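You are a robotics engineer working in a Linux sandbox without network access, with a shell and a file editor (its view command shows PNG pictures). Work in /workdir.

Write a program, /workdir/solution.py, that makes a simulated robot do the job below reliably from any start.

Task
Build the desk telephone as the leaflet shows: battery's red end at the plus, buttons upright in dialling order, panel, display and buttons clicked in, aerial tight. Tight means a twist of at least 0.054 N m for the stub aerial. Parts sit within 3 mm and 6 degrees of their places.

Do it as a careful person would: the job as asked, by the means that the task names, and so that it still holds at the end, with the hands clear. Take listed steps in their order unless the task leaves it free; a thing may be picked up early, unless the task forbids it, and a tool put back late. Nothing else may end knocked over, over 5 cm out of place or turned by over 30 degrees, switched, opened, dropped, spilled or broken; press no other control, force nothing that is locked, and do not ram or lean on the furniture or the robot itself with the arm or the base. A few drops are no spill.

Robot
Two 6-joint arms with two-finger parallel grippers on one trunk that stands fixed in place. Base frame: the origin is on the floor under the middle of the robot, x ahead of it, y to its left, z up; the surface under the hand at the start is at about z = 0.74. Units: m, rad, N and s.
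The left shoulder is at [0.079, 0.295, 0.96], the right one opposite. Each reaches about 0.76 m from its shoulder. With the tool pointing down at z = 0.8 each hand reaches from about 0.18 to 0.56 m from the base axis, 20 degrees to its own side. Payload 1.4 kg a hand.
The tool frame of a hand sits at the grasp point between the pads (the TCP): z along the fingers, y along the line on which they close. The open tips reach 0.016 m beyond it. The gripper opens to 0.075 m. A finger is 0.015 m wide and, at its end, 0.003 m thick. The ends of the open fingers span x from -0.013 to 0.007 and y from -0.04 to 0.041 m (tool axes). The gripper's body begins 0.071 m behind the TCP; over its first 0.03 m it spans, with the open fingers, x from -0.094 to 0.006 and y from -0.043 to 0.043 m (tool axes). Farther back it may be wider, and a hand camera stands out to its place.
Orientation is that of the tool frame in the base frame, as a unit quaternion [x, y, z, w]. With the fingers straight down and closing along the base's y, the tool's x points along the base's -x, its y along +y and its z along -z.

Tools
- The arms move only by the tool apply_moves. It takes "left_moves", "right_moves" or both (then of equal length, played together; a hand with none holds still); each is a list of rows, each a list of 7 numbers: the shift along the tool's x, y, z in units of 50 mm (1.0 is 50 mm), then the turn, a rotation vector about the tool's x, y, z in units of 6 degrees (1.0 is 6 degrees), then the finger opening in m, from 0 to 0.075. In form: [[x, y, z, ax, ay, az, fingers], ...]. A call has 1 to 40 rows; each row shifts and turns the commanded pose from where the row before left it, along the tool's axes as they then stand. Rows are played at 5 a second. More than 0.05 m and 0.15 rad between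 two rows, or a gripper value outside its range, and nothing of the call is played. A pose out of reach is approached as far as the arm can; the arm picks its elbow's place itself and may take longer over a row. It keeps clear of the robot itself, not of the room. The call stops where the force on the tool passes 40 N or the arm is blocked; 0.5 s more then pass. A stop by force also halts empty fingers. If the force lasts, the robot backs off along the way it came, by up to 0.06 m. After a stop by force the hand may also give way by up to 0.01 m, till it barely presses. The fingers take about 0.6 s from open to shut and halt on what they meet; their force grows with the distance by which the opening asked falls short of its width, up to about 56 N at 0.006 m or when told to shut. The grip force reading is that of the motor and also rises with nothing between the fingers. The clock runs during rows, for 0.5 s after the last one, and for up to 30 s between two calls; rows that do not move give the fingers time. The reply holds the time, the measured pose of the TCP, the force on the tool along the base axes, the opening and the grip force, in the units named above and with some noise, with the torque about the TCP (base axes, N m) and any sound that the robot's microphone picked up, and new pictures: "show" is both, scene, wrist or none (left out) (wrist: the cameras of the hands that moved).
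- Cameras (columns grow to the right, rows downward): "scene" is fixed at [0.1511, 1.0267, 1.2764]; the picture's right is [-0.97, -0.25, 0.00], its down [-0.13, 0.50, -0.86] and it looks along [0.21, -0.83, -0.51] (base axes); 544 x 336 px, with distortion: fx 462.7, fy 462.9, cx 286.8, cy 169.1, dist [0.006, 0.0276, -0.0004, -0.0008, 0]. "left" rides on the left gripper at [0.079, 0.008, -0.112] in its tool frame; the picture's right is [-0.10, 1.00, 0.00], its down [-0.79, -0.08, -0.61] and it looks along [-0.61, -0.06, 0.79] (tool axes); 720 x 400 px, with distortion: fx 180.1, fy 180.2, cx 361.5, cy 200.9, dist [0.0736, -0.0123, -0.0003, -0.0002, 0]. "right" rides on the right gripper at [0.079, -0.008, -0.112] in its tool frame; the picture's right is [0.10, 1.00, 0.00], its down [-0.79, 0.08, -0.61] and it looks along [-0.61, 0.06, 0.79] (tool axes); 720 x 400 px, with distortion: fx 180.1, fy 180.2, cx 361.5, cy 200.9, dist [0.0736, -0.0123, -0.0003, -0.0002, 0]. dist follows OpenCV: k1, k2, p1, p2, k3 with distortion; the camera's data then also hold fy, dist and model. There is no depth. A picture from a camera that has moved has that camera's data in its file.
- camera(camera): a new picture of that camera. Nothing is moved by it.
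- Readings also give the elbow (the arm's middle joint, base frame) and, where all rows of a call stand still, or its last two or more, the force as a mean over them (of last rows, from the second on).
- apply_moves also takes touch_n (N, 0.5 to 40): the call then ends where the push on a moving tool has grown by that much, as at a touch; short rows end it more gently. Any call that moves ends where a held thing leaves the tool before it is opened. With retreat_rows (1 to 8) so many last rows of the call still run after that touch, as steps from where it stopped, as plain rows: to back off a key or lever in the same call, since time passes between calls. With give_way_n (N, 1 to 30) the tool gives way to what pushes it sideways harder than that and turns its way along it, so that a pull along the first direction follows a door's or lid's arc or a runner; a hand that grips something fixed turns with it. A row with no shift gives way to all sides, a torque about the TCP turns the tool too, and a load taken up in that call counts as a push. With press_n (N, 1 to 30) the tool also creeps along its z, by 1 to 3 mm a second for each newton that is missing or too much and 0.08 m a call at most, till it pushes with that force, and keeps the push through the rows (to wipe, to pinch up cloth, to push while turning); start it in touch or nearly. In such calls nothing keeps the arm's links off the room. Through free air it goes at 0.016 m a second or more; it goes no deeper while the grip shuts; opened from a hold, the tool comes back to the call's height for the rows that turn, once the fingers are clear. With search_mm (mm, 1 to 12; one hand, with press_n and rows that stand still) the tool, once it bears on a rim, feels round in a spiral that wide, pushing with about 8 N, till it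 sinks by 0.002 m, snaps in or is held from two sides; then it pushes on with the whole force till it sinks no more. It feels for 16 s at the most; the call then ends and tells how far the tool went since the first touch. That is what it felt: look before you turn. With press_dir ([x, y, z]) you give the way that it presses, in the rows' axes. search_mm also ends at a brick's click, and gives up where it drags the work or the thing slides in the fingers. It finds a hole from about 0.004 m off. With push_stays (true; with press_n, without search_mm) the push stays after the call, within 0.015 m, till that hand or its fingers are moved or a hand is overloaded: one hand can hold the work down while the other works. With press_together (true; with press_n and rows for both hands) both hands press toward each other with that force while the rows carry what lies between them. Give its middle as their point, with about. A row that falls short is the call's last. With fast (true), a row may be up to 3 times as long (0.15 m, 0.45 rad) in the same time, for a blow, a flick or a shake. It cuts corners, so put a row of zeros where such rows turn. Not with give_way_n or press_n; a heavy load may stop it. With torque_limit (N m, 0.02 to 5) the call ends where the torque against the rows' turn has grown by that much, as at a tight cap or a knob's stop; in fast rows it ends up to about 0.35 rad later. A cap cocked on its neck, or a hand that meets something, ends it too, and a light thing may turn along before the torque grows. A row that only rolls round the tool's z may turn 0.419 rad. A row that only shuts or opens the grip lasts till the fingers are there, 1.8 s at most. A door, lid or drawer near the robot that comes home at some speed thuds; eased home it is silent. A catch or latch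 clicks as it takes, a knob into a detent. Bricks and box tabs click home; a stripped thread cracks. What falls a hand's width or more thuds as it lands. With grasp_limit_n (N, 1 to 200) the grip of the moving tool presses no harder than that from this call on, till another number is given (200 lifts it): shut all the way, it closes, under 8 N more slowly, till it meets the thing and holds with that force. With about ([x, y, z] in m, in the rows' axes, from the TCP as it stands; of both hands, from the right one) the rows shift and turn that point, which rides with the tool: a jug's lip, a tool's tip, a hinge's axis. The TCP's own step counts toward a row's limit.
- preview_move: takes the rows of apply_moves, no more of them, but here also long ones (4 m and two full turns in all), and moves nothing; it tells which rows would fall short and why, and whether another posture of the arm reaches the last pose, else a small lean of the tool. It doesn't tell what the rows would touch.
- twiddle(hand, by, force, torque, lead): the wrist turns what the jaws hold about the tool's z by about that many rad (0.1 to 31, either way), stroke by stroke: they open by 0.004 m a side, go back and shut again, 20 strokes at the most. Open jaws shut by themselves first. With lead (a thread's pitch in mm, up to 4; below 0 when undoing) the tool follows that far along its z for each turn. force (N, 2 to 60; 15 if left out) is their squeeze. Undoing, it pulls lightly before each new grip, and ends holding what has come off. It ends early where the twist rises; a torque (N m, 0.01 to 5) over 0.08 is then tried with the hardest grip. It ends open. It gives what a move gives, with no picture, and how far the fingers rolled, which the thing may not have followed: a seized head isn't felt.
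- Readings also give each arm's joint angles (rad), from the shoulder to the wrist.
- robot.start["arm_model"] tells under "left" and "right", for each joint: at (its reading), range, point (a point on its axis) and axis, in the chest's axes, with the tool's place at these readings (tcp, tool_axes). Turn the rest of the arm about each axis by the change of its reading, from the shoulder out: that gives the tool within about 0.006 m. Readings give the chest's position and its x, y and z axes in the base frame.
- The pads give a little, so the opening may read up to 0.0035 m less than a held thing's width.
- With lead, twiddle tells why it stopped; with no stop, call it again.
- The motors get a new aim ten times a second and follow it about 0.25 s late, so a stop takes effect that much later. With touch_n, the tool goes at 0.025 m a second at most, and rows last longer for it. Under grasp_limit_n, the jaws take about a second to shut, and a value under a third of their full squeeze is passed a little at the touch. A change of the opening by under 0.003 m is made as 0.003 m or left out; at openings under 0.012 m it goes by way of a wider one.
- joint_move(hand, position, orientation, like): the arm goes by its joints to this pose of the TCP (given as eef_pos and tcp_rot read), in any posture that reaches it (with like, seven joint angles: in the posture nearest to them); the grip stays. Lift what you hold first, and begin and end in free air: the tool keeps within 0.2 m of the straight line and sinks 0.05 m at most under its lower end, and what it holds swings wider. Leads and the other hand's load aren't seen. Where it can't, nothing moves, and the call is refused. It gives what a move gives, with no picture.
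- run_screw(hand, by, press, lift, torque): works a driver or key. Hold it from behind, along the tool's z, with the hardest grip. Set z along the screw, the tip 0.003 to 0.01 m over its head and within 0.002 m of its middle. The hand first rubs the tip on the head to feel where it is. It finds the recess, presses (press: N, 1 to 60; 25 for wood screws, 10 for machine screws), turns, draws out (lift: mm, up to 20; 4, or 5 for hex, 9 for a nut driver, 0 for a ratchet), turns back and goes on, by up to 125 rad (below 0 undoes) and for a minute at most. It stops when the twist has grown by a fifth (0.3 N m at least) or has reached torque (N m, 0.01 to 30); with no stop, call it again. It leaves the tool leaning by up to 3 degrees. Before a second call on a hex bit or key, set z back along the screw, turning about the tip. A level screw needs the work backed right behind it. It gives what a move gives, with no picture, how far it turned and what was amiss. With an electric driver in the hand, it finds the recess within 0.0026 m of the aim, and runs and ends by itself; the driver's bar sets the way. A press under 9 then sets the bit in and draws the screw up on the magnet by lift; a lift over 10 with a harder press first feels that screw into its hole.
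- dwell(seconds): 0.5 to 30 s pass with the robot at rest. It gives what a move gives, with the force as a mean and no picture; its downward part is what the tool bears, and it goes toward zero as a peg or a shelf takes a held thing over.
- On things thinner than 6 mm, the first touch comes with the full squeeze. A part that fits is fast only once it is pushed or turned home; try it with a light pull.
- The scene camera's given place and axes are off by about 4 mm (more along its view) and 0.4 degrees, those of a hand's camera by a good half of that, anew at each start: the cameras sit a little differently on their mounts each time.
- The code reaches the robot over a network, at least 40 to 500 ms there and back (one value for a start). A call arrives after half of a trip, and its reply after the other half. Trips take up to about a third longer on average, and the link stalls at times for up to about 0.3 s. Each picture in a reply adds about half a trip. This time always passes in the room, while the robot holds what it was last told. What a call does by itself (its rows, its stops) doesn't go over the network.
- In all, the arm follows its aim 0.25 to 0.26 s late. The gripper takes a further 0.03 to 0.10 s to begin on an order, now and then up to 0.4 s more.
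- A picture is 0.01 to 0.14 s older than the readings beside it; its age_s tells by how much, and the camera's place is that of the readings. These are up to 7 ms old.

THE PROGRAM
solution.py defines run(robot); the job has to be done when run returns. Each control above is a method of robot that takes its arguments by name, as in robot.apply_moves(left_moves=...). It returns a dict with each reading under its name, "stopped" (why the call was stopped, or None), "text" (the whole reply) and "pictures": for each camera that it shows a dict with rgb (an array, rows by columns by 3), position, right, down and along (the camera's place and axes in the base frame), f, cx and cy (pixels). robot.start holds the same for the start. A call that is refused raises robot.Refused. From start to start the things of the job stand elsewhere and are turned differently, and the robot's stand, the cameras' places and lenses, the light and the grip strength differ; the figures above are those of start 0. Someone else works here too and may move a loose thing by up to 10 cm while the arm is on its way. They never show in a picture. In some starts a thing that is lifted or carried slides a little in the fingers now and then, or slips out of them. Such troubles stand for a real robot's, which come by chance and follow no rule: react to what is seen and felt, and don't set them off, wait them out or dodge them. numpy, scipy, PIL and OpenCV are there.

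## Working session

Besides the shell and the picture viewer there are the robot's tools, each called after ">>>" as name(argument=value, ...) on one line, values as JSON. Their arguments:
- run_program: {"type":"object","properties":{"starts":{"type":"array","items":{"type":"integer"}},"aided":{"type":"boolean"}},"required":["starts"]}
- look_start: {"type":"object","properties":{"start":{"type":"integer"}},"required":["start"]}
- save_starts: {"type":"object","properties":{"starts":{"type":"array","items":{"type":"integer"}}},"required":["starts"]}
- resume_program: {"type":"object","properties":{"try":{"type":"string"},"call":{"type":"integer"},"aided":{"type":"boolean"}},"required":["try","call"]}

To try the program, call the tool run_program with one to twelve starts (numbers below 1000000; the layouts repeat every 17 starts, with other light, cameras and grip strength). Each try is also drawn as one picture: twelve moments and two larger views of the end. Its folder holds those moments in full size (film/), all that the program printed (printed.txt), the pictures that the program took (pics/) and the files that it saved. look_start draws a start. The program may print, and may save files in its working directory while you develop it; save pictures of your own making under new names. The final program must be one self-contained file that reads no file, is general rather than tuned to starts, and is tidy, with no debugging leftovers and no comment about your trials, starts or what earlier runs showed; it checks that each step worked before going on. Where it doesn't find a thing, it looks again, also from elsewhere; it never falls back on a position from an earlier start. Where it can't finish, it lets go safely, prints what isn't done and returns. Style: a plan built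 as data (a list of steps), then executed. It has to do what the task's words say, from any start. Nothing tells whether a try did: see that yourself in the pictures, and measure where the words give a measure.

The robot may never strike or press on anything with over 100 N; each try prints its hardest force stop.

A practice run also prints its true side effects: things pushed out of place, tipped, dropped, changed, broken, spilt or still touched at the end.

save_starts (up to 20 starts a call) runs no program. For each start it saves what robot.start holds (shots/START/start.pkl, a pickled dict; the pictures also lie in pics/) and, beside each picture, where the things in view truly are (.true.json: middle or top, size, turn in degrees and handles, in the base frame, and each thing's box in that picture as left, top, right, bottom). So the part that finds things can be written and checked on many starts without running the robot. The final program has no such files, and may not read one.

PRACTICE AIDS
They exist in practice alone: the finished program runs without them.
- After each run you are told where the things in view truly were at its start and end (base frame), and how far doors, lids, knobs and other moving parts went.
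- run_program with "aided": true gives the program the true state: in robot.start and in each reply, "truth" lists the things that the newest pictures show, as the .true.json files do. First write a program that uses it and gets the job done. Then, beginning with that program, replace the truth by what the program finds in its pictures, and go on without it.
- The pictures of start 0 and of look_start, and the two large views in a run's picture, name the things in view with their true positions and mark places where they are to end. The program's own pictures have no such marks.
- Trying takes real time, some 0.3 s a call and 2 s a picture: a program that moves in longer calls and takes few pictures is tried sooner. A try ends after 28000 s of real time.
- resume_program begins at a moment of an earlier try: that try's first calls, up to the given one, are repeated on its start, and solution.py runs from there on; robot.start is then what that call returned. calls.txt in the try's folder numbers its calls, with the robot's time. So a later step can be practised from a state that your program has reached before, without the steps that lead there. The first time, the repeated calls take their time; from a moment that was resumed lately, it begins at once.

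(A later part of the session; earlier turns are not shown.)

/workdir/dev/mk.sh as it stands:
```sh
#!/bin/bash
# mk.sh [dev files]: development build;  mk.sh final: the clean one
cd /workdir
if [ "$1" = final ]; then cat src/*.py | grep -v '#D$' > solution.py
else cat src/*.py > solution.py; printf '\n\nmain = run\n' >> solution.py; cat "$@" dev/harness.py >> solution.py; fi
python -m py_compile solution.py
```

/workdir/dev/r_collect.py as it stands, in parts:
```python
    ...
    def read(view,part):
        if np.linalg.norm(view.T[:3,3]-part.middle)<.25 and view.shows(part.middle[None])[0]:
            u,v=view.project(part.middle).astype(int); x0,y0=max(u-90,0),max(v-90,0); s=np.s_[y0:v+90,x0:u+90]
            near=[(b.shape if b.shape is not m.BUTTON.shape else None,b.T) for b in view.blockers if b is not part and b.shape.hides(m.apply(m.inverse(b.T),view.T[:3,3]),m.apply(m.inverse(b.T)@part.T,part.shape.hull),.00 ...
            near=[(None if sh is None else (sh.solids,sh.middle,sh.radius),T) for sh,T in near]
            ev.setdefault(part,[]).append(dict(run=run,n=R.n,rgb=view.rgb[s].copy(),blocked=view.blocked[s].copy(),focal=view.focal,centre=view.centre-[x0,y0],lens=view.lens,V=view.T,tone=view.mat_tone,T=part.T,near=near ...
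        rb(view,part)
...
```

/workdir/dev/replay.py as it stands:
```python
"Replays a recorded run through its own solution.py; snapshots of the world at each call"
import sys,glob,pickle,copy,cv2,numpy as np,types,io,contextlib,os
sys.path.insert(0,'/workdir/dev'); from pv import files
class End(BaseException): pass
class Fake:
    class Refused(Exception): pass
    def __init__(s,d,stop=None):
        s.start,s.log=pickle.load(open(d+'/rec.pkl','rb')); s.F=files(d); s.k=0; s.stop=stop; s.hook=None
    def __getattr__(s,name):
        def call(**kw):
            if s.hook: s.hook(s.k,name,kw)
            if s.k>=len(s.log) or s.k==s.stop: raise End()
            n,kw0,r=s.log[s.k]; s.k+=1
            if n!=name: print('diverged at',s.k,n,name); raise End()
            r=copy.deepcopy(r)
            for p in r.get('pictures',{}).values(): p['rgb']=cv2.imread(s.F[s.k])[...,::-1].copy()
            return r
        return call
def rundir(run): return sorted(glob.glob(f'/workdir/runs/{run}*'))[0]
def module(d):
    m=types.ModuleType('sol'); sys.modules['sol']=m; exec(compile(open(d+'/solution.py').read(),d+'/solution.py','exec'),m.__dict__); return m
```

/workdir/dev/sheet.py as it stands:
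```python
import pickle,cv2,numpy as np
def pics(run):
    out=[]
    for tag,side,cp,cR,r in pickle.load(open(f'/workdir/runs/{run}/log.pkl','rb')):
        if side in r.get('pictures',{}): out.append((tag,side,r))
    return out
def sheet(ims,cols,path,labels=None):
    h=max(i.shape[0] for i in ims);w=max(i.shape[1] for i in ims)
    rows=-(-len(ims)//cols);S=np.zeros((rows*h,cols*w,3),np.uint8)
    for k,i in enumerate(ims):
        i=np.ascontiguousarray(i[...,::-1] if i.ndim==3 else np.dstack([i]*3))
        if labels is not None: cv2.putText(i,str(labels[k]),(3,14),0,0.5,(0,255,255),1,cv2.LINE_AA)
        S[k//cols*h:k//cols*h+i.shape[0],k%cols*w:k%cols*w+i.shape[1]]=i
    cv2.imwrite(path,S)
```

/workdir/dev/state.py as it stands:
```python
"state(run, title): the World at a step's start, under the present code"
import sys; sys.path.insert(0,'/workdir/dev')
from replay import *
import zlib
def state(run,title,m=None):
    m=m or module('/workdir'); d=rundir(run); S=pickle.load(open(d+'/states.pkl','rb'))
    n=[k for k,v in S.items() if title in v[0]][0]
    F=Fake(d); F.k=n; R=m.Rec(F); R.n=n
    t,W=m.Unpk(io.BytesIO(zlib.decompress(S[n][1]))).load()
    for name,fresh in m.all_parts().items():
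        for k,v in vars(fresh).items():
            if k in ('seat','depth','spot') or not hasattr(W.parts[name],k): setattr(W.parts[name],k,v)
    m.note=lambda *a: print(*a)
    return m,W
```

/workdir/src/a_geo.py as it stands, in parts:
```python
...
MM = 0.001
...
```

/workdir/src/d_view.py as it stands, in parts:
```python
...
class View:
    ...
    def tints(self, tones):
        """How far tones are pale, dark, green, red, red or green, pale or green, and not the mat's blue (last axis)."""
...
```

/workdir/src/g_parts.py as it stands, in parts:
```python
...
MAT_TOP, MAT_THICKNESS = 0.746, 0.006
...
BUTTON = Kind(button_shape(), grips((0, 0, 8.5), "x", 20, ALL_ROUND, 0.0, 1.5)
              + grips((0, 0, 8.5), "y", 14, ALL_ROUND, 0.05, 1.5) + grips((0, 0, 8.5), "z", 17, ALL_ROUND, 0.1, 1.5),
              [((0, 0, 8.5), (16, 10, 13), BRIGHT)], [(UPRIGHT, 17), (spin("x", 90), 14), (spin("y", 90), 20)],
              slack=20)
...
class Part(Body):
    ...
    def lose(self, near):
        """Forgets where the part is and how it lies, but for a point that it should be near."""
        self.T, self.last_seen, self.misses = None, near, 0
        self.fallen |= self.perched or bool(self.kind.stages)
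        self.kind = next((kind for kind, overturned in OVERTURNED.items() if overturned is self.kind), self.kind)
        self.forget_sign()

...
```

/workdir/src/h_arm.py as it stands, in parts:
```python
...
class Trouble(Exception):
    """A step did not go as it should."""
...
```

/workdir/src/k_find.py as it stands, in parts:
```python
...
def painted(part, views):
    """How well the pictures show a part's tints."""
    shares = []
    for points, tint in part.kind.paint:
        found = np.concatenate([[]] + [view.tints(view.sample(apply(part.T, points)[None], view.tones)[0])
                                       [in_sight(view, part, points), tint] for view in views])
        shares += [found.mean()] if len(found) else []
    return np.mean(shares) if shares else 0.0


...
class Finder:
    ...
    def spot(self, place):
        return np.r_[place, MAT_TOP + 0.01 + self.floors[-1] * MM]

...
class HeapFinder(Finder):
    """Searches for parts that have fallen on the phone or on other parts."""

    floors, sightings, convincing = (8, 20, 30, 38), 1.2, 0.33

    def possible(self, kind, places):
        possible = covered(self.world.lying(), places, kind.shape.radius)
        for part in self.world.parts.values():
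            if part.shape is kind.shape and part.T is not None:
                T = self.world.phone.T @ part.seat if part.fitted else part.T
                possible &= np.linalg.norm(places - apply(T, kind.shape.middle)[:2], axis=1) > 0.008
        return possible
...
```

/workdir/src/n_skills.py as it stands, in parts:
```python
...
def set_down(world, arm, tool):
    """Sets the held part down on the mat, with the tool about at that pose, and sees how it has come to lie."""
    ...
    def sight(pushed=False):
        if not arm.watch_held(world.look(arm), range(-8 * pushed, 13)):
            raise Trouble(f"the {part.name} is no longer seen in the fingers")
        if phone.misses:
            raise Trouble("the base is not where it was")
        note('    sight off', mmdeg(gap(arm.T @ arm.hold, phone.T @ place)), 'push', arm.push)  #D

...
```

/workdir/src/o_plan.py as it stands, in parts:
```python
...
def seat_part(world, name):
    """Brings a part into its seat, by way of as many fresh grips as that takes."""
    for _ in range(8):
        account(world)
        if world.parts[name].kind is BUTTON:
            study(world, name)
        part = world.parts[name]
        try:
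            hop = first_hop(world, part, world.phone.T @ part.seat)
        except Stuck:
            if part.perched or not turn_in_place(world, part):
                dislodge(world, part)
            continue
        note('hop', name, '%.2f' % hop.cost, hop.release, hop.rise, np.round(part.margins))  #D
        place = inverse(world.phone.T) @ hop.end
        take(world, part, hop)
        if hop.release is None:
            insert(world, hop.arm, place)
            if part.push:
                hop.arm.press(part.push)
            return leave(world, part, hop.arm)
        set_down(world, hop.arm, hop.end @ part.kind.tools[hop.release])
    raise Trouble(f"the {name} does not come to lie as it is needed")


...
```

View /tmp/a.png

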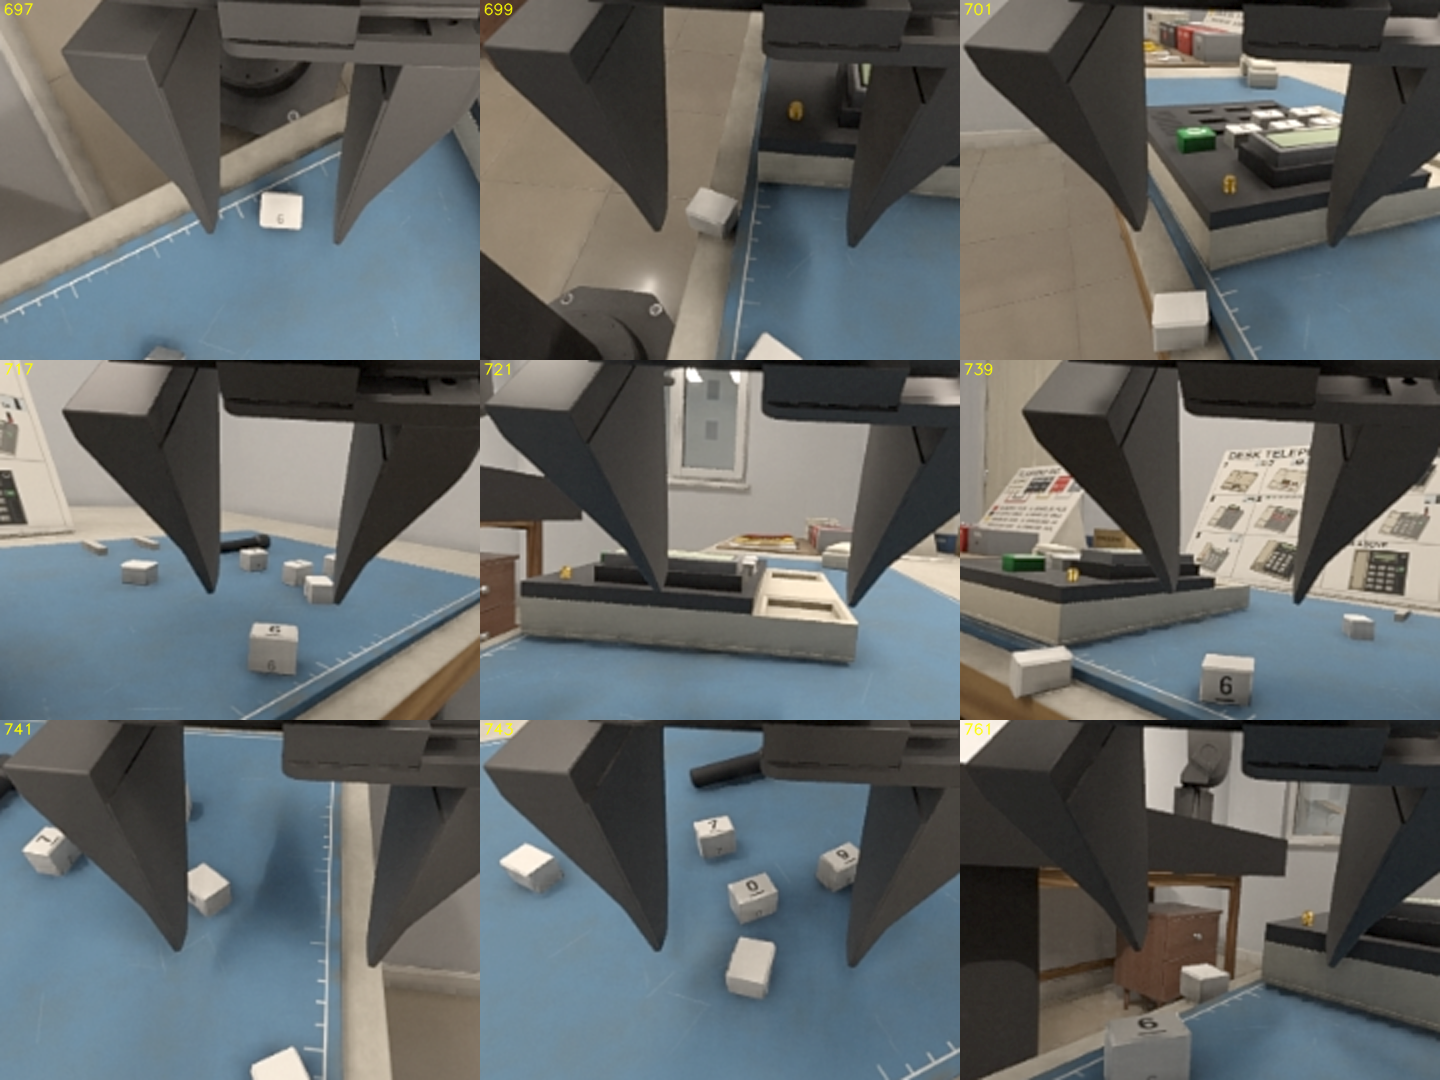

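```bash
cd /workdir; grep -v 'seen mat\|press \|sway\|held \|sight off\|settled\|kin ' runs/056_start18/notes.txt | sed -n '/STEP fit button 8/,/STEP fit button 9/p' | cut -c1-150 | head -70; grep -n "painted(" src/*.py; sed -n '/^BASE = /,/^class Part/p' src/g_parts.py
```

```text
#584 STEP fit button 8
#584 hop button 8 2.33 58 0.0 [96. 72.]
#586  take button 8 left lean 27 sup 0.86 [ 0.1 -0.9  0.1  0.   0.1 -0.6]
#590    grip [-0.3  0.3  1.3  0.3  0.2 -0.1] w 18.9 sup 0.90 [-0.5 -0.  -0.3  0.   0.  -0. ] sz 0.49
#595    put z 0.1 1.63 tilt 20
#599    lies 0.68 [-3.7 -2.8  0.1 -0.  -0.7 -1.1]
#601  study button 8 [6. 6.] 1 seen
#601 hop button 8 0.01 None 0.0 [18. 18.]
#603  take button 8 left lean 1 sup 0.90 [ 0.1 -0.5 -0.  -1.2  2.9  0.9]
#608    grip [-0.5  0.1 -0.8 -0.2 -0.1  0.1] w 19.1 sup 0.72 [-0.1  0.2  0.1 -0.  -0.2  0.1] sz 0.31
#612 SLIPPED button 8 [0.43 0.07 0.82] 0.0 
#612 TROUBLE fit button 8 dropped for a test
#620 Finder 0.19/0.22 0.16/0.19 0.13/0.23 0.12/0.26
#620 HeapFinder 0.64/0.33 0.37/0.14 0.33/0.06 0.33/0.06
#624 Finder 0.14/0.22 0.11/0.27 0.06/0.20
#624 HeapFinder 0.62/0.26 0.37/0.15 0.34/0.05 0.33/0.06
#632 Finder 0.08/0.21 0.08/0.13 0.06/0.27
#632 HeapFinder 0.56/0.22 0.33/0.05 0.31/0.06 0.27/0.07
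#640 Finder 0.09/0.26
#640 HeapFinder 0.54/0.18 0.33/0.08 0.28/0.05 0.25/0.08
#669 Finder 0.25/0.17 0.24/0.28 0.23/0.22 0.23/0.22
#669 HeapFinder 0.50/0.20 0.39/0.22 0.36/0.05 0.31/0.21
#674 Finder 0.24/0.28 0.23/0.22 0.23/0.22 0.23/0.27
#674 HeapFinder 0.46/0.17 0.38/0.26 0.32/0.09 0.31/0.20
#682 Finder 0.22/0.21 0.21/0.22 0.21/0.14 0.21/0.12
#682 HeapFinder 0.48/0.25 0.36/0.24 0.31/0.04 0.31/0.08
#690 Finder 0.22/0.21 0.21/0.17 0.20/0.20 0.20/0.17
#690 HeapFinder 0.50/0.28 0.34/0.22 0.32/0.05 0.31/0.11
#690 TROUBLE fit button 8 can't find the button 8
#696 Finder 0.32/0.31 0.20/0.19 0.14/0.15 0.14/0.23
#696 HeapFinder 0.72/0.00 0.61/0.23 0.49/0.18 0.34/0.05
#700 Finder 0.20/0.25 0.19/0.30 0.18/0.23 0.18/0.08
#700 HeapFinder 0.54/0.32 0.39/0.18 0.34/0.06 0.33/0.06
#708 Finder 0.17/0.13 0.13/0.10 0.12/0.23
#708 HeapFinder 0.49/0.20 0.39/0.12 0.33/0.08 0.32/0.15
#716 Finder 0.07/0.28
#716 HeapFinder 0.49/0.19 0.31/0.16 0.30/0.04 0.29/0.10
#745 Finder 0.25/0.16 0.24/0.23 0.23/0.25 0.23/0.22
#745 HeapFinder 0.50/0.18 0.38/0.26 0.38/0.18 0.35/0.05
#750 Finder 0.24/0.23 0.23/0.25 0.23/0.22 0.23/0.21
#750 HeapFinder 0.47/0.21 0.38/0.18 0.37/0.24 0.31/0.11
#758 Finder 0.23/0.22 0.23/0.21 0.23/0.23 0.23/0.23
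#758 HeapFinder 0.47/0.31 0.33/0.23 0.29/0.07 0.29/0.30
#766 Finder 0.27/0.16 0.23/0.15 0.22/0.20 0.22/0.18
#766 HeapFinder 0.48/0.24 0.31/0.19 0.31/0.08 0.30/0.09
#766 TROUBLE fit button 8 can't find the button 8
#774 Finder 0.29/0.32 0.18/0.25 0.17/0.20 0.16/0.24
#774 HeapFinder 0.74/0.00 0.61/0.24 0.49/0.20 0.35/0.05
#774   found button 8 [ 0.36 -0.04  0.75] False [-0.05  1.    0.05]
#776  study button 8 [0. 0.] 1 seen
#779  study button 8 [0. 0.] 1 seen
#781  study button 8 [0. 0.] 1 seen
#783  study button 8 [0. 0.] 1 seen
#783 hop button 8 2.43 59 0.0 [0. 0.]
#785  take button 8 right lean 17 sup 0.23 [-0.   1.7 -0.  -0.  -0.1 -1.1]
#785 TROUBLE fit button 8 the button 8 is not where it was
#789  check button 8 0.32 [-7.23  4.08 -2.5 ]
#795 Finder 0.19/0.24 0.13/0.31 0.12/0.21 0.12/0.17
#795 HeapFinder 0.65/0.00 0.60/0.00 0.58/0.24 0.43/0.29
#799 Finder 0.12/0.17 0.11/0.20 0.10/0.31 0.10/0.31
#799 HeapFinder 0.56/0.24 0.48/0.11 0.42/0.29 0.37/0.42
#799   found button 8 [0.42 0.05 0.81] True [ 0.01 -0.01  1.  ]
#801  study button 8 [0. 0.] 1 seen
#801 hop button 8 0.00 None 0.0 [12. 12.]
#804  take button 8 left lean 1 sup 0.87 [-0.2 -0.   0.1 -0.6  0.8 -0.8]
#809    grip [ 0.1 -0.1 -0.5  0.2 -0.6 -0.2] w 19.1 sup 0.44 [-1.2  0.  -0.1 -0.   0.2 -0. ] sz 0.30
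#827    done button 8 0.96 [-0.3 -0.1  1.  -4.1  1.6 -1.2] 1.3 ['snap']
#827 STEP fit button 9
src/k_find.py:73:def painted(part, views):
src/k_find.py:186:                fits.append((support * painted(trial, views) * (1 - 0.25 * ramp(sunk, 0.003, 0.008)), trial))
src/m_look.py:163:                support = world.refit(part, [view]) * painted(part, [view]) ** 0.5 if view else 0.0
BASE = Kind(base_shape(), grips((-64.4, 0, 12), "x", 61.3, LEANS, 0.3) + grips((93.4, 0, 10), "x", 3.3, LEANS, 0.2)
            + grips((0, 88.4, 10), "y", 3.3, LEANS) + grips((0, -88.4, 11), "y", 3.3, LEANS),
            [((0, 0, 15), (160, 150, 0), PALE)], [(UPRIGHT, 24)])
PANEL = Kind(panel_shape(), grips((-8, 60, 16.5), "y", 40, LEANS, floor=15)
             + grips((28.2, 60, 16.5), "x", 3.6, LEANS, 0.5, floor=15),
             [((0, 0, 14), (110, 160, 0), DARK)], [(UPRIGHT, 14)])
BATTERY = Kind(battery_shape(), grips((0, 0, 6.5), "y", 32, LEANS) + grips((0, 0, 6.5), "x", 46, LEANS, 0.1),
               [((-7, 0, 12), (26, 25, 0), GREEN), ((16, 0, 12), (8, 24, 0), RED)], [(UPRIGHT, 12)], slack=10)
SPEAKER = Kind(speaker_shape(), grips((0, 0, 7), "y", 22, LEANS, floor=5),
               [((0, 0, 14), (10, 10, 0), OTHER), ((0, 0, 4), (22, 22, 0), OTHER)], [(UPRIGHT, 3)],
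               range(0, 360, 15), slack=10)
BOARD = Kind(board_shape(), grips((0, 0, 5.3), "y", 28, LEANS, floor=3.8)
             + grips((0, 0, 5), "x", 34, LEANS, 0.05, floor=3)
             + [way for side in (-1, 1) for way in grips((side * 10, 0, 5.3), "y", 28, (30, 40), 0.25, floor=3.8)
                + grips((0, side * 7, 5), "x", 34, (30, 40), 0.25, floor=3)],
             [((side * 35, 0, 1.6), (20, 44, 0), GREEN) for side in (-1, 1)], [(shift(z=0.008), 9), (UPRIGHT, 3)],
             slack=10)
DISPLAY = Kind(display_shape(), grips((0, 0, 12.5), "y", 32, LEANS, floor=11.7),
               [((0, 4, 18), (60, 12, 0), PALE)] + [((side * 28, -11, 18), (14, 4, 0), DARK) for side in (-1, 1)],
               [(UPRIGHT, 17)], slack=10)
BUTTON = Kind(button_shape(), grips((0, 0, 8.5), "x", 20, ALL_ROUND, 0.0, 1.5)
              + grips((0, 0, 8.5), "y", 14, ALL_ROUND, 0.05, 1.5) + grips((0, 0, 8.5), "z", 17, ALL_ROUND, 0.1, 1.5),
              [((0, 0, 8.5), (16, 10, 13), BRIGHT)], [(UPRIGHT, 17), (spin("x", 90), 14), (spin("y", 90), 20)],
              slack=20)
AERIAL = Kind(aerial_shape(), grips((0, 0, 35), "x", 13.6, [0]) + grips((0, 0, 38), "x", 13.6, [-55, -45, 45, 55])
              + grips((0, 0, 32), "x", 13.8, [-125, -110, -90, -70, 70, 90, 110, 125], 0.0, -3.0),
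              [((0, 0, 34), (6, 6, 58), DARK)], [(spin("x", 92.5), 9), (UPRIGHT, 9)], range(0, 360, 15))
HANDSET = Kind(handset_shape(), [way for y, width in ((0, 38), (-20, 38), (20, 38), (-50, 44.2), (50, 44.2))
                                 for way in grips((0, y, 14), "x", width, LEANS, abs(y) / 60, floor=13)],
               [((0, 0, 36), (24, 140, 0), PALE)], [(UPRIGHT, 29)], (0, 180))
CASED = Kind(BASE.shape.joined(PANEL.shape, seat(29, 0, 19.8)), grips((-91.8, 59, 18), "x", 6.3, [0]),
             [((-64, 0, 24), (50, 160, 0), PALE), ((29, 0, 34), (120, 160, 0), DARK)], [(UPRIGHT, 29)])
SPOT = Kind(spot_shape(), grips((0, 0, 0), "y", 0, LEANS, floor=0), twins=range(0, 180, 15))
ON_BACK, ON_EDGE = spin("y", 180), spin("x", 90)
CUP_GRIPS = (0, 13, (-140, -130, 130, 140)), (-8, 7, (-70, 70)), (8, 7, (-70, 70))
OVERTURNED = {
    BATTERY: Kind(BATTERY.shape, grips((0, 0, 6), "y", 32, ALL_ROUND) + grips((0, 0, 6), "z", 12, ALL_ROUND),
                  [((0, 0, 3), (38, 25, 4), VIVID)], [(ON_BACK, 12), (ON_EDGE, 30)], stages=(-90, 0, 90)),
    SPEAKER: Kind(SPEAKER.shape,
                  grips((0, 0, 12), "y", 22, (-90, -80, 80, 90)) + grips((0, 0, 8), "y", 36, (-150, 150)),
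                  [((0, 0, 7), (14, 14, 10), OTHER)], [(ON_BACK, 13), (spin("x", 124), 13)], range(0, 360, 15),
                  stages=(-124, -42, 42, 124)),
    DISPLAY: Kind(DISPLAY.shape, grips((0, 0, 9), "y", 32, ALL_ROUND) + grips((0, 0, 9), "z", 18, ALL_ROUND),
                  [((0, 0, 9), (70, 24, 12), OTHER)], [(ON_BACK, 17), (ON_EDGE, 30)], stages=(-90, 0, 90)),
    HANDSET: Kind(HANDSET.shape, [way for y in (-59, 59) for x, z, pitches in CUP_GRIPS
                                  for way in grips((x, y, z), "y", 44.2, pitches)],
                  [((0, 0, 27), (24, 140, 10), PALE)], [(ON_BACK, 25), (spin("y", 90), 36)], (0, 180),
                  stages=(-85, -35, 35, 85))}


class Part(Body):
```

```bash
cd /workdir; cat dev/c_drops.py; sed -n 1,60p dev/t_heap.py; grep -n "SLIPPED" runs/056_start{18,20,23,25,28,31}/notes.txt | cut -c1-110
```

```text
"c_drops.py RUN…: saves world and pictures at the first search after every drop"
import sys,zlib; sys.path.insert(0,'/workdir/dev')
from replay import *
os.makedirs('/tmp/drops',exist_ok=True)
for run in sys.argv[1:]:
    d=rundir(run); m=module(d); F=Fake(d); R=m.Rec(F); seen=set(); S=m.search; count={}
    m.note=lambda *a:None
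    def search(world,views,middle=None,span=1.0):
        for part in world.missing():
            if part.fallen and middle is not None and part.last_seen is middle and count.setdefault(part.name,0)<2:
                count[part.name]+=1
                truths=[r[2].get('truth') for r in F.log[max(0,F.k-7):F.k]]
                f=io.BytesIO(); m.Pk(f).dump((world,part,[(0,v.T,v.blocked,v.mat_tone,{k:x for k,x in v.source[1].items() if k!='rgb'},v.rgb) for v in views],truths))
                open('/tmp/drops/%s_%04d_%s.pkl'%(os.path.basename(d),F.k,part.name.split()[0]),'wb').write(zlib.compress(f.getvalue(),1))
        return S(world,views,middle,span)
    m.search=search
    n=[0]; look=m.World.look
    T=m.carry_out
    def carry_out(world,step):
        count.clear(); return m._carry_out(world,step)
    m.carry_out=carry_out
    def note(*a):
        if a[0]=='TROUBLE':
            count['t']=count.get('t',0)+1
            if count['t']>=4 or "can't find" in str(a[2]) and count['t']>=2 and 'button' not in str(a[2]): raise End()
    m.note=note
    try:
        with contextlib.redirect_stdout(io.StringIO()): m.main(R)
    except End: pass
    print(run,F.k,len(F.log))
"t_heap.py RUN [n…]: the heap finder on collected drops"
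import sys,time,zlib; sys.path.insert(0,'/workdir/dev')
from replay import *
from sheet import sheet
src=''.join(open(f).read() for f in sorted(glob.glob('/workdir/src/*.py')))+'\nmain=run\n'+open('/workdir/dev/harness.py').read()
m=types.ModuleType('sol'); sys.modules['sol']=m; exec(compile(src,'sol','exec'),m.__dict__)
class R: n=0
m.Rec.now=R; m.note=lambda *a: print('   ',*a)
class U(m.Unpk):
    def find_class(s,mod,name): return getattr(m,name) if hasattr(m,name) and mod.split('.')[0] not in ('numpy','scipy','collections') else super().find_class(mod,name)
def load(f):
    W,part,vs,truths=U(io.BytesIO(zlib.decompress(open(f,'rb').read()))).load(); views=[]
    for n,T,blocked,tone,pic,rgb in vs:
        v=m.View({**pic,'rgb':rgb}); v.T,v.blocked,v.mat_tone=T,blocked,tone; views.append(v)
    truth={t['name']:t for tr in truths for t in tr or ()}
    return W,part,views,truth
def overlay(view,bodies,at,z=4,r=45):
    im=cv2.resize((255*(view.rgb/255.)**.75).astype(np.uint8),None,fx=z,fy=z,interpolation=cv2.INTER_CUBIC)
    for b in bodies:
        for p in view.project(m.apply(b.T,b.shape.points[view.seen(b)])): cv2.circle(im,tuple(((p+.5)*z).astype(int)),1,(255,0,0),-1)
    u,v=((view.project(at[None])[0])*z).astype(int); im=np.pad(im,((r*z,)*2,(r*z,)*2,(0,0)))
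    u,v=np.clip(u,0,720*z),np.clip(v,0,400*z)
    return im[v:v+2*r*z,u:u+2*r*z][::-1,::-1].copy()
if __name__=='__main__':
    d=rundir(sys.argv[1]); ims=[]
    for k,f in enumerate(sorted(glob.glob(d+'/drop*.pkl'))):
        if sys.argv[2:] and str(k) not in sys.argv[2:]: continue
        W,part,views,truth=load(f); t0=time.time()
        for p in W.parts.values():
            if p.fitted and p.kind is m.BUTTON and p.last_seen is not None and p.name not in ('button 1','button 2','button call'): p.fitted,p.T=False,None
        parts=[p for p in W.missing() if p.kind is part.kind]
        print(k,part.name,len(parts),len(views)); m.find_missing(W,[F(W,views,part.last_seen,0.13) for F in (m.Finder,m.HeapFinder)])
        off=W.phone.middle-np.array([t for n,t in truth.items() if 'telephone base' in n][0]['centre']) if any('telephone base' in n for n in truth) else np.zeros(3)
        off[2]=0
        for p in parts:
            if p.T is None: print('      none'); continue
            n,t=min(truth.items(),key=lambda nt:np.linalg.norm(nt[1]['centre']+off-p.middle))
            print('     ',n,((p.middle-off-t['centre'])*1000).round(0),'tilt',t.get('tilt'),'%.0f'%m.angle_between(p.T[:3,2],m.UP))
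        print('      %.0f s'%(time.time()-t0))
        big=part.shape.radius>0.03
        ims+=[overlay(v,[p for p in parts if p.T is not None],np.r_[part.last_seen[:2],0.785],2 if big else 3,120 if big else 80) for v in views[:2]]
    sheet(ims,4,'/tmp/a.png')
runs/056_start18/notes.txt:201:#161 SLIPPED panel [0.49 0.22 0.8 ] 0.0 
runs/056_start18/notes.txt:238:#208 SLIPPED display [ 0.41 -0.04  0.78] 0.0 
runs/056_start18/notes.txt:347:#338 SLIPPED button 2 [0.45 0.1  0.8 ] 0.0 
runs/056_start18/notes.txt:549:#612 SLIPPED button 8 [0.43 0.07 0.82] 0.0 
runs/056_start18/notes.txt:753:#890 SLIPPED button * [ 0.45 -0.02  0.78] 0.0 
runs/056_start18/notes.txt:813:#971 SLIPPED button 0 [ 0.43 -0.02  0.78] 0.0 
runs/056_start20/notes.txt:162:#112 SLIPPED board [ 0.41 -0.05  0.8 ] 0.0 
runs/056_start20/notes.txt:196:#154 SLIPPED panel [0.45 0.14 0.8 ] 0.0 
runs/056_start20/notes.txt:298:#286 SLIPPED button 1 [ 0.42 -0.04  0.78] 0.0 
runs/056_start20/notes.txt:394:#417 SLIPPED button 4 [ 0.42 -0.04  0.78] 0.0 
runs/056_start20/notes.txt:486:#545 SLIPPED button 6 [0.43 0.07 0.82] 0.0 
runs/056_start20/notes.txt:947:#1175 SLIPPED button 8 [ 0.35 -0.06  0.77] 0.0 
runs/056_start20/notes.txt:1069:#1335 SLIPPED button 0 [ 0.46 -0.12  0.79] 0.0 
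runs/056_start20/notes.txt:1182:#1507 SLIPPED aerial [0.39 0.04 0.84] 0.0 
runs/056_start23/notes.txt:110:#41 SLIPPED base [0.34 0.09 0.79] 0.0 
runs/056_start23/notes.txt:125:#59 SLIPPED speaker [0.32 0.36 0.81] 0.0 
runs/056_start23/notes.txt:182:#125 SLIPPED board [0.34 0.03 0.79] 0.0 
runs/056_start23/notes.txt:238:#190 SLIPPED display [ 0.45 -0.24  0.77] 0.0 
runs/056_start23/notes.txt:318:#290 SLIPPED button 1 [0.38 0.08 0.81] 0.0 
runs/056_start23/notes.txt:486:#499 SLIPPED button 7 [0.37 0.07 0.82] 0.0 
runs/056_start23/notes.txt:538:#568 SLIPPED button 8 [ 0.25 -0.1   0.77] 0.0 
runs/056_start23/notes.txt:684:#755 SLIPPED aerial [ 0.35 -0.15  0.82] 0.0 
runs/056_start25/notes.txt:187:#136 SLIPPED panel [ 0.42 -0.03  0.8 ] 0.0 
runs/056_start25/notes.txt:241:#208 SLIPPED display [ 0.51 -0.39  0.85] 0.0 
runs/056_start25/notes.txt:473:#513 SLIPPED button 6 [ 0.43 -0.16  0.78] 0.0 
runs/056_start25/notes.txt:629:#712 SLIPPED button * [ 0.49 -0.15  0.77] 0.0 
runs/056_start28/notes.txt:165:#109 SLIPPED board [ 0.44 -0.04  0.79] 0.0 
runs/056_start28/notes.txt:339:#340 SLIPPED button 3 [ 0.3  -0.17  0.78] 0.0 
runs/056_start28/notes.txt:396:#416 SLIPPED button 4 [ 0.44 -0.13  0.83] 0.0 
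runs/056_start28/notes.txt:429:#457 SLIPPED button 5 [0.38 0.03 0.83] 0.0 
runs/056_start28/notes.txt:516:#579 SLIPPED button 7 [ 0.34 -0.14  0.8 ] 0.0 
runs/056_start28/notes.txt:593:#692 SLIPPED button 8 [0.35 0.05 0.8 ] 0.0 
runs/056_start28/notes.txt:753:#912 SLIPPED aerial [ 0.42 -0.1   0.83] 0.0 
runs/056_start28/notes.txt:869:#1069 SLIPPED handset [0.48 0.2  0.83] 0.0 
runs/056_start31/notes.txt:113:#57 SLIPPED speaker [ 0.32 -0.01  0.79] 0.0 
runs/056_start31/notes.txt:151:#102 SLIPPED battery [0.36 0.12 0.8 ] 0.0 
runs/056_start31/notes.txt:189:#145 SLIPPED board [ 0.38 -0.1   0.79] 0.0 
runs/056_start31/notes.txt:228:#191 SLIPPED panel [ 0.36 -0.06  0.8 ] 0.0 
```

```bash
cd /workdir; export OMP_NUM_THREADS=1 OPENBLAS_NUM_THREADS=1
python - <<'E'
p='src/k_find.py'; s=open(p).read()
s=s.replace('''def painted(part, views):
    """How well the pictures show a part's tints."""''','''def painted(part, views):
    """How well the pictures show a part's tints, as far as those are in sight."""''')
s=s.replace("return np.mean(shares) if shares else 0.0","return np.mean(shares) if shares else 1.0")
s=s.replace("floors, sightings, convincing = (8, 20, 30, 38), 1.2, 0.33","floors, sightings, convincing = (8, 20, 31, 41, 52), 1.2, 0.33")
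s=s.replace("return np.r_[place, MAT_TOP + 0.01 + self.floors[-1] * MM]","return np.r_[place, MAT_TOP + 0.01 + np.median(self.floors) * MM]")
open(p,'w').write(s)
p='src/o_plan.py'; s=open(p).read()
s=s.replace('''    """Brings a part into its seat, by way of as many fresh grips as that takes."""
    for _ in range(8):''','''    """Brings a part into its seat, by way of as many fresh grips as that takes.

    A button's sides are easily mistaken, so one that has lain aslant or needs many grips is sought afresh.
    """
    for count in range(1, 9):''')
s=s.replace('''        set_down(world, hop.arm, hop.end @ part.kind.tools[hop.release])
    raise Trouble(f"the {name} does not''','''        doubtful = part.kind is BUTTON and (part.perched or count % 3 == 0)
        set_down(world, hop.arm, hop.end @ part.kind.tools[hop.release])
        if doubtful:
            part.lose(part.middle)
    raise Trouble(f"the {name} does not''')
open(p,'w').write(s)
E
cat dev/at_trouble.py; (timeout 570 python dev/c_drops.py 056_start18 > /tmp/c18.txt 2>&1 &); timeout 570 python dev/c_drops.py 056_start20 > /tmp/c20.txt 2>&1; cat /tmp/c18.txt /tmp/c20.txt; ls /tmp/drops | grep 056
```

```text
"at_trouble.py RUN title n: /tmp/state.py holding the world at the first recovery from call n on"
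import sys; sys.path.insert(0,'/workdir/dev')
from state import *
import base64
run,title,stop=sys.argv[1:4]
d=rundir(run); m,W=state(run,title,module(d)); m.note=lambda *a:None
class Stop(BaseException): pass
rec=m.recover
step=[s for s in m.PLAN if title in s.title][0]
def recover(world):
    if world.robot.n>=int(stop):
        f=io.BytesIO(); m.Pk(f).dump((step.title,world))
        open(sys.argv[4],'w').write('STATE = %r\nSTEPS = 1\ndef prepare(world): recover(world)\n'%base64.b85encode(zlib.compress(f.getvalue())))
        print('saved at',world.robot.n); raise Stop
    return rec(world)
m.recover=recover
try: m._carry_out(W,step)
except Stop: pass
046_start29_0566_button.pkl
053_start27_0561_handset.pkl
056_start18_0169_panel.pkl
056_start18_0216_display.pkl
056_start18_0347_button.pkl
056_start18_0620_button.pkl
056_start20_0120_board.pkl
056_start20_0162_panel.pkl
056_start20_0294_button.pkl
056_start20_0425_button.pkl
056_start20_0553_button.pkl
```

```bash
cd /workdir; export OMP_NUM_THREADS=1 OPENBLAS_NUM_THREADS=1
(python dev/at_trouble.py 056_start31 "fit the panel" 191 /tmp/s31.py > /tmp/at31.txt 2>&1; python dev/at_trouble.py 056_start20 "fit button 6" 545 /tmp/s20.py > /tmp/at20.txt 2>&1 ) & python dev/t_drop.py 056_start18_0620 056_start20_0553 056_start18_0347; wait; cat /tmp/at31.txt /tmp/at20.txt
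```

```text
    Finder 0.30/0.22 0.22/0.18 0.20/0.07 0.19/0.21
    HeapFinder 0.74/0.17 0.68/0.00 0.64/0.73 0.54/0.22
      found button 2 [0.45 0.1  0.79] True [-0.23  0.17  0.96]
056_start18_0347_button true z 787 tilt 20  found tilt 16 perched 1 off [ 0. -0.  1.] hop 1.43 37 s
    Finder 0.19/0.22 0.16/0.19 0.13/0.23 0.12/0.26
    HeapFinder 0.62/0.33 0.43/0.52 0.39/0.08 0.37/0.13
      found button 8 [0.42 0.05 0.81] True [-0.02  0.08  1.  ]
056_start18_0620_button true z 806 tilt 0  found tilt 5 perched 1 off [-1. -1. -0.] hop 0.02 33 s
    Finder 0.22/0.15
    HeapFinder 0.52/0.28 0.48/0.45 0.32/0.13 0.32/0.00
      found button 6 [0.43 0.06 0.81] True [-0.08  0.03  1.  ]
056_start20_0553_button true z 806 tilt 0  found tilt 5 perched 1 off [-0.  0.  0.] hop 0.05 24 s
Trouble on the way to fit the panel: dropped for a test.
saved at 191
Trouble on the way to fit button 6: dropped for a test.
saved at 545
```

View /tmp/a.png

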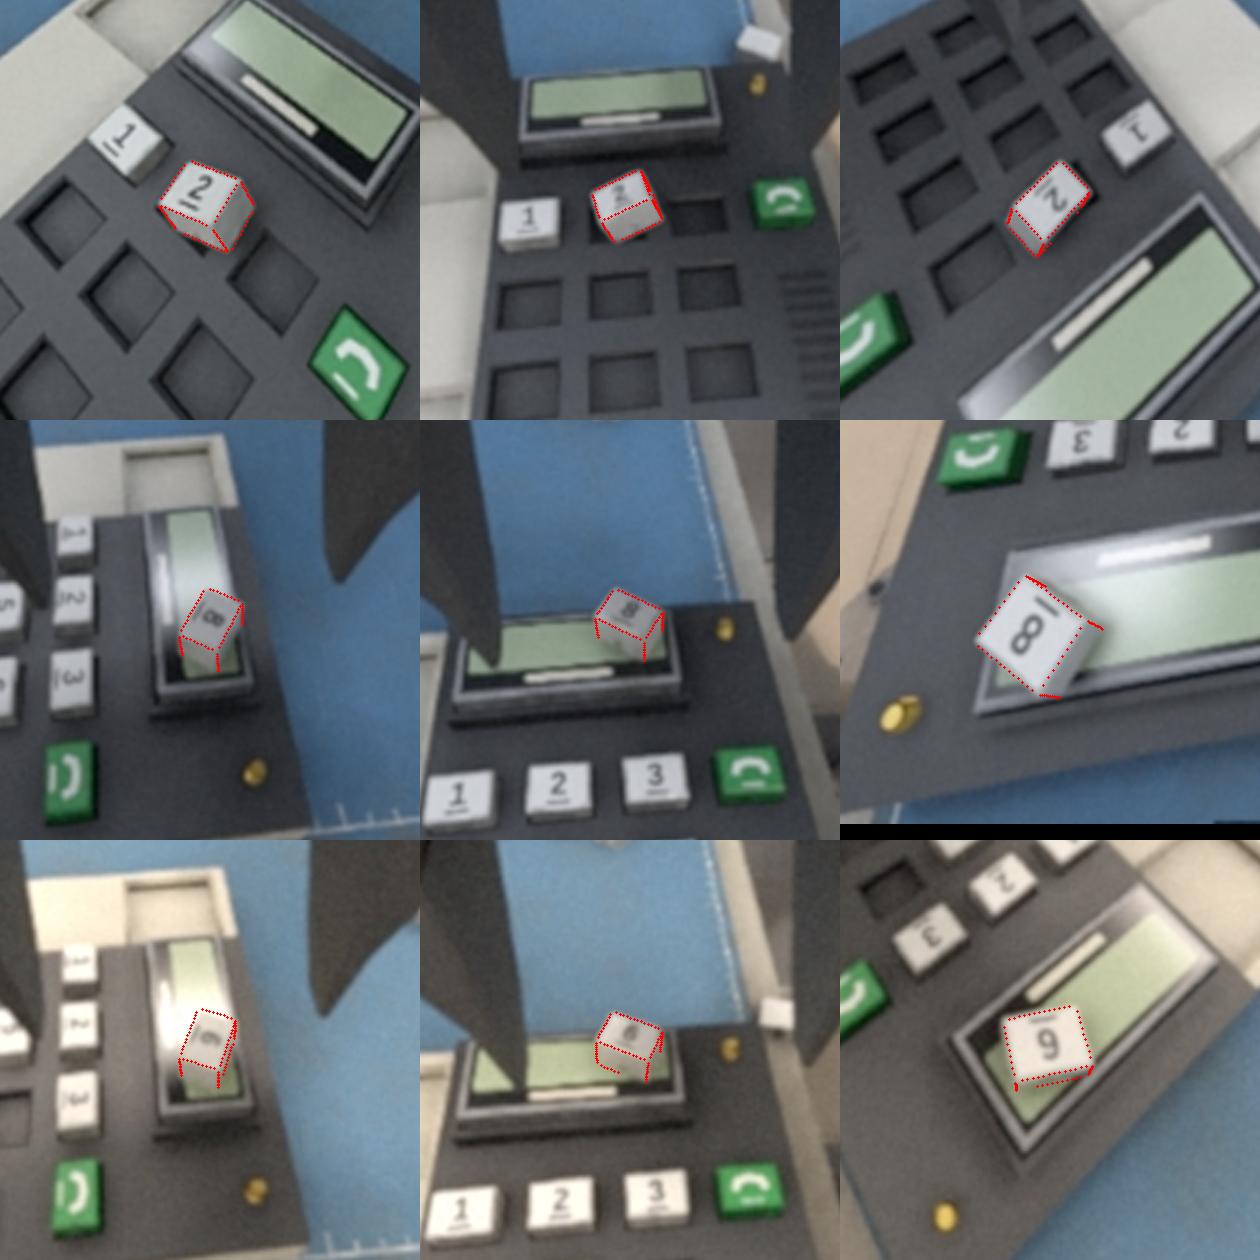

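```bash
cd /workdir; dev/mk.sh /tmp/s31.py
```

```text
(no output)
```

>>> resume_program(try="056_start31", call=191, aided=true)

```text
start 31: the program ran to its end; ended at 572 s after 50 calls; force stops 0; side effects: none; picture: runs/057_start31/film.png
truly, at the start (base frame, m): telephone base middle [0.415, -0.02, 0.758], turned -90.0 degrees; phone cell pack middle [0.262, 0.241, 0.752], turned 52.0 degrees; round loudspeaker middle [0.262, 0.149, 0.753], turned 30.0 degrees; main circuit board middle [0.548, -0.225, 0.759], turned -90.0 degrees; cordless handset middle [0.415, 0.298, 0.764], turned -90.0 degrees; keypad panel middle [0.415, 0.18, 0.758], turned -90.0 degrees; display unit middle [0.4, -0.428, 0.755], turned 118.0 degrees; number one button middle [0.308, -0.336, 0.754], turned -94.0 degrees; number two button middle [0.412, -0.232, 0.754], turned -86.0 degrees; number three button middle [0.308, -0.232, 0.754], turned -91.0 degrees; number four button middle [0.407, -0.352, 0.753], turned 25.0 degrees; number five button middle [0.342, -0.221, 0.753], turned 27.0 degrees; number six button middle [0.458, -0.149, 0.753], turned -53.0 degrees; call button middle [0.341, -0.175, 0.753], turned 89.0 degrees; number seven button middle [0.441, -0.268, 0.753], turned 139.0 degrees; number eight button middle [0.303, -0.142, 0.753], turned -112.0 degrees
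truly, at the end (base frame, m): telephone base middle [0.398, -0.037, 0.758], turned -150.0 degrees; cordless handset middle [0.415, 0.298, 0.764], turned -90.0 degrees; keypad panel middle [0.373, -0.051, 0.778], turned -150.0 degrees; display unit middle [0.4, -0.428, 0.755], turned 118.0 degrees; number one button middle [0.308, -0.336, 0.754], turned -94.0 degrees; number two button middle [0.412, -0.232, 0.754], turned -86.0 degrees; number three button middle [0.308, -0.232, 0.754], turned -91.0 degrees; number four button middle [0.407, -0.352, 0.753], turned 25.0 degrees; number five button middle [0.342, -0.221, 0.753], turned 27.0 degrees; number six button middle [0.458, -0.149, 0.753], turned -53.0 degrees; call button middle [0.341, -0.175, 0.753], turned 89.0 degrees; number seven button middle [0.441, -0.268, 0.753], turned 139.0 degrees; number eight button middle [0.303, -0.142, 0.753], turned -112.0 degrees; number nine button middle [0.36, -0.336, 0.754], turned -83.0 degrees; star button middle [0.412, -0.18, 0.754], turned -93.0 degrees; number zero button middle [0.36, -0.284, 0.754], turned -90.0 degrees
Looking for the panel.
resumed to the end
calls 50 cpu 31 MB 296
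```

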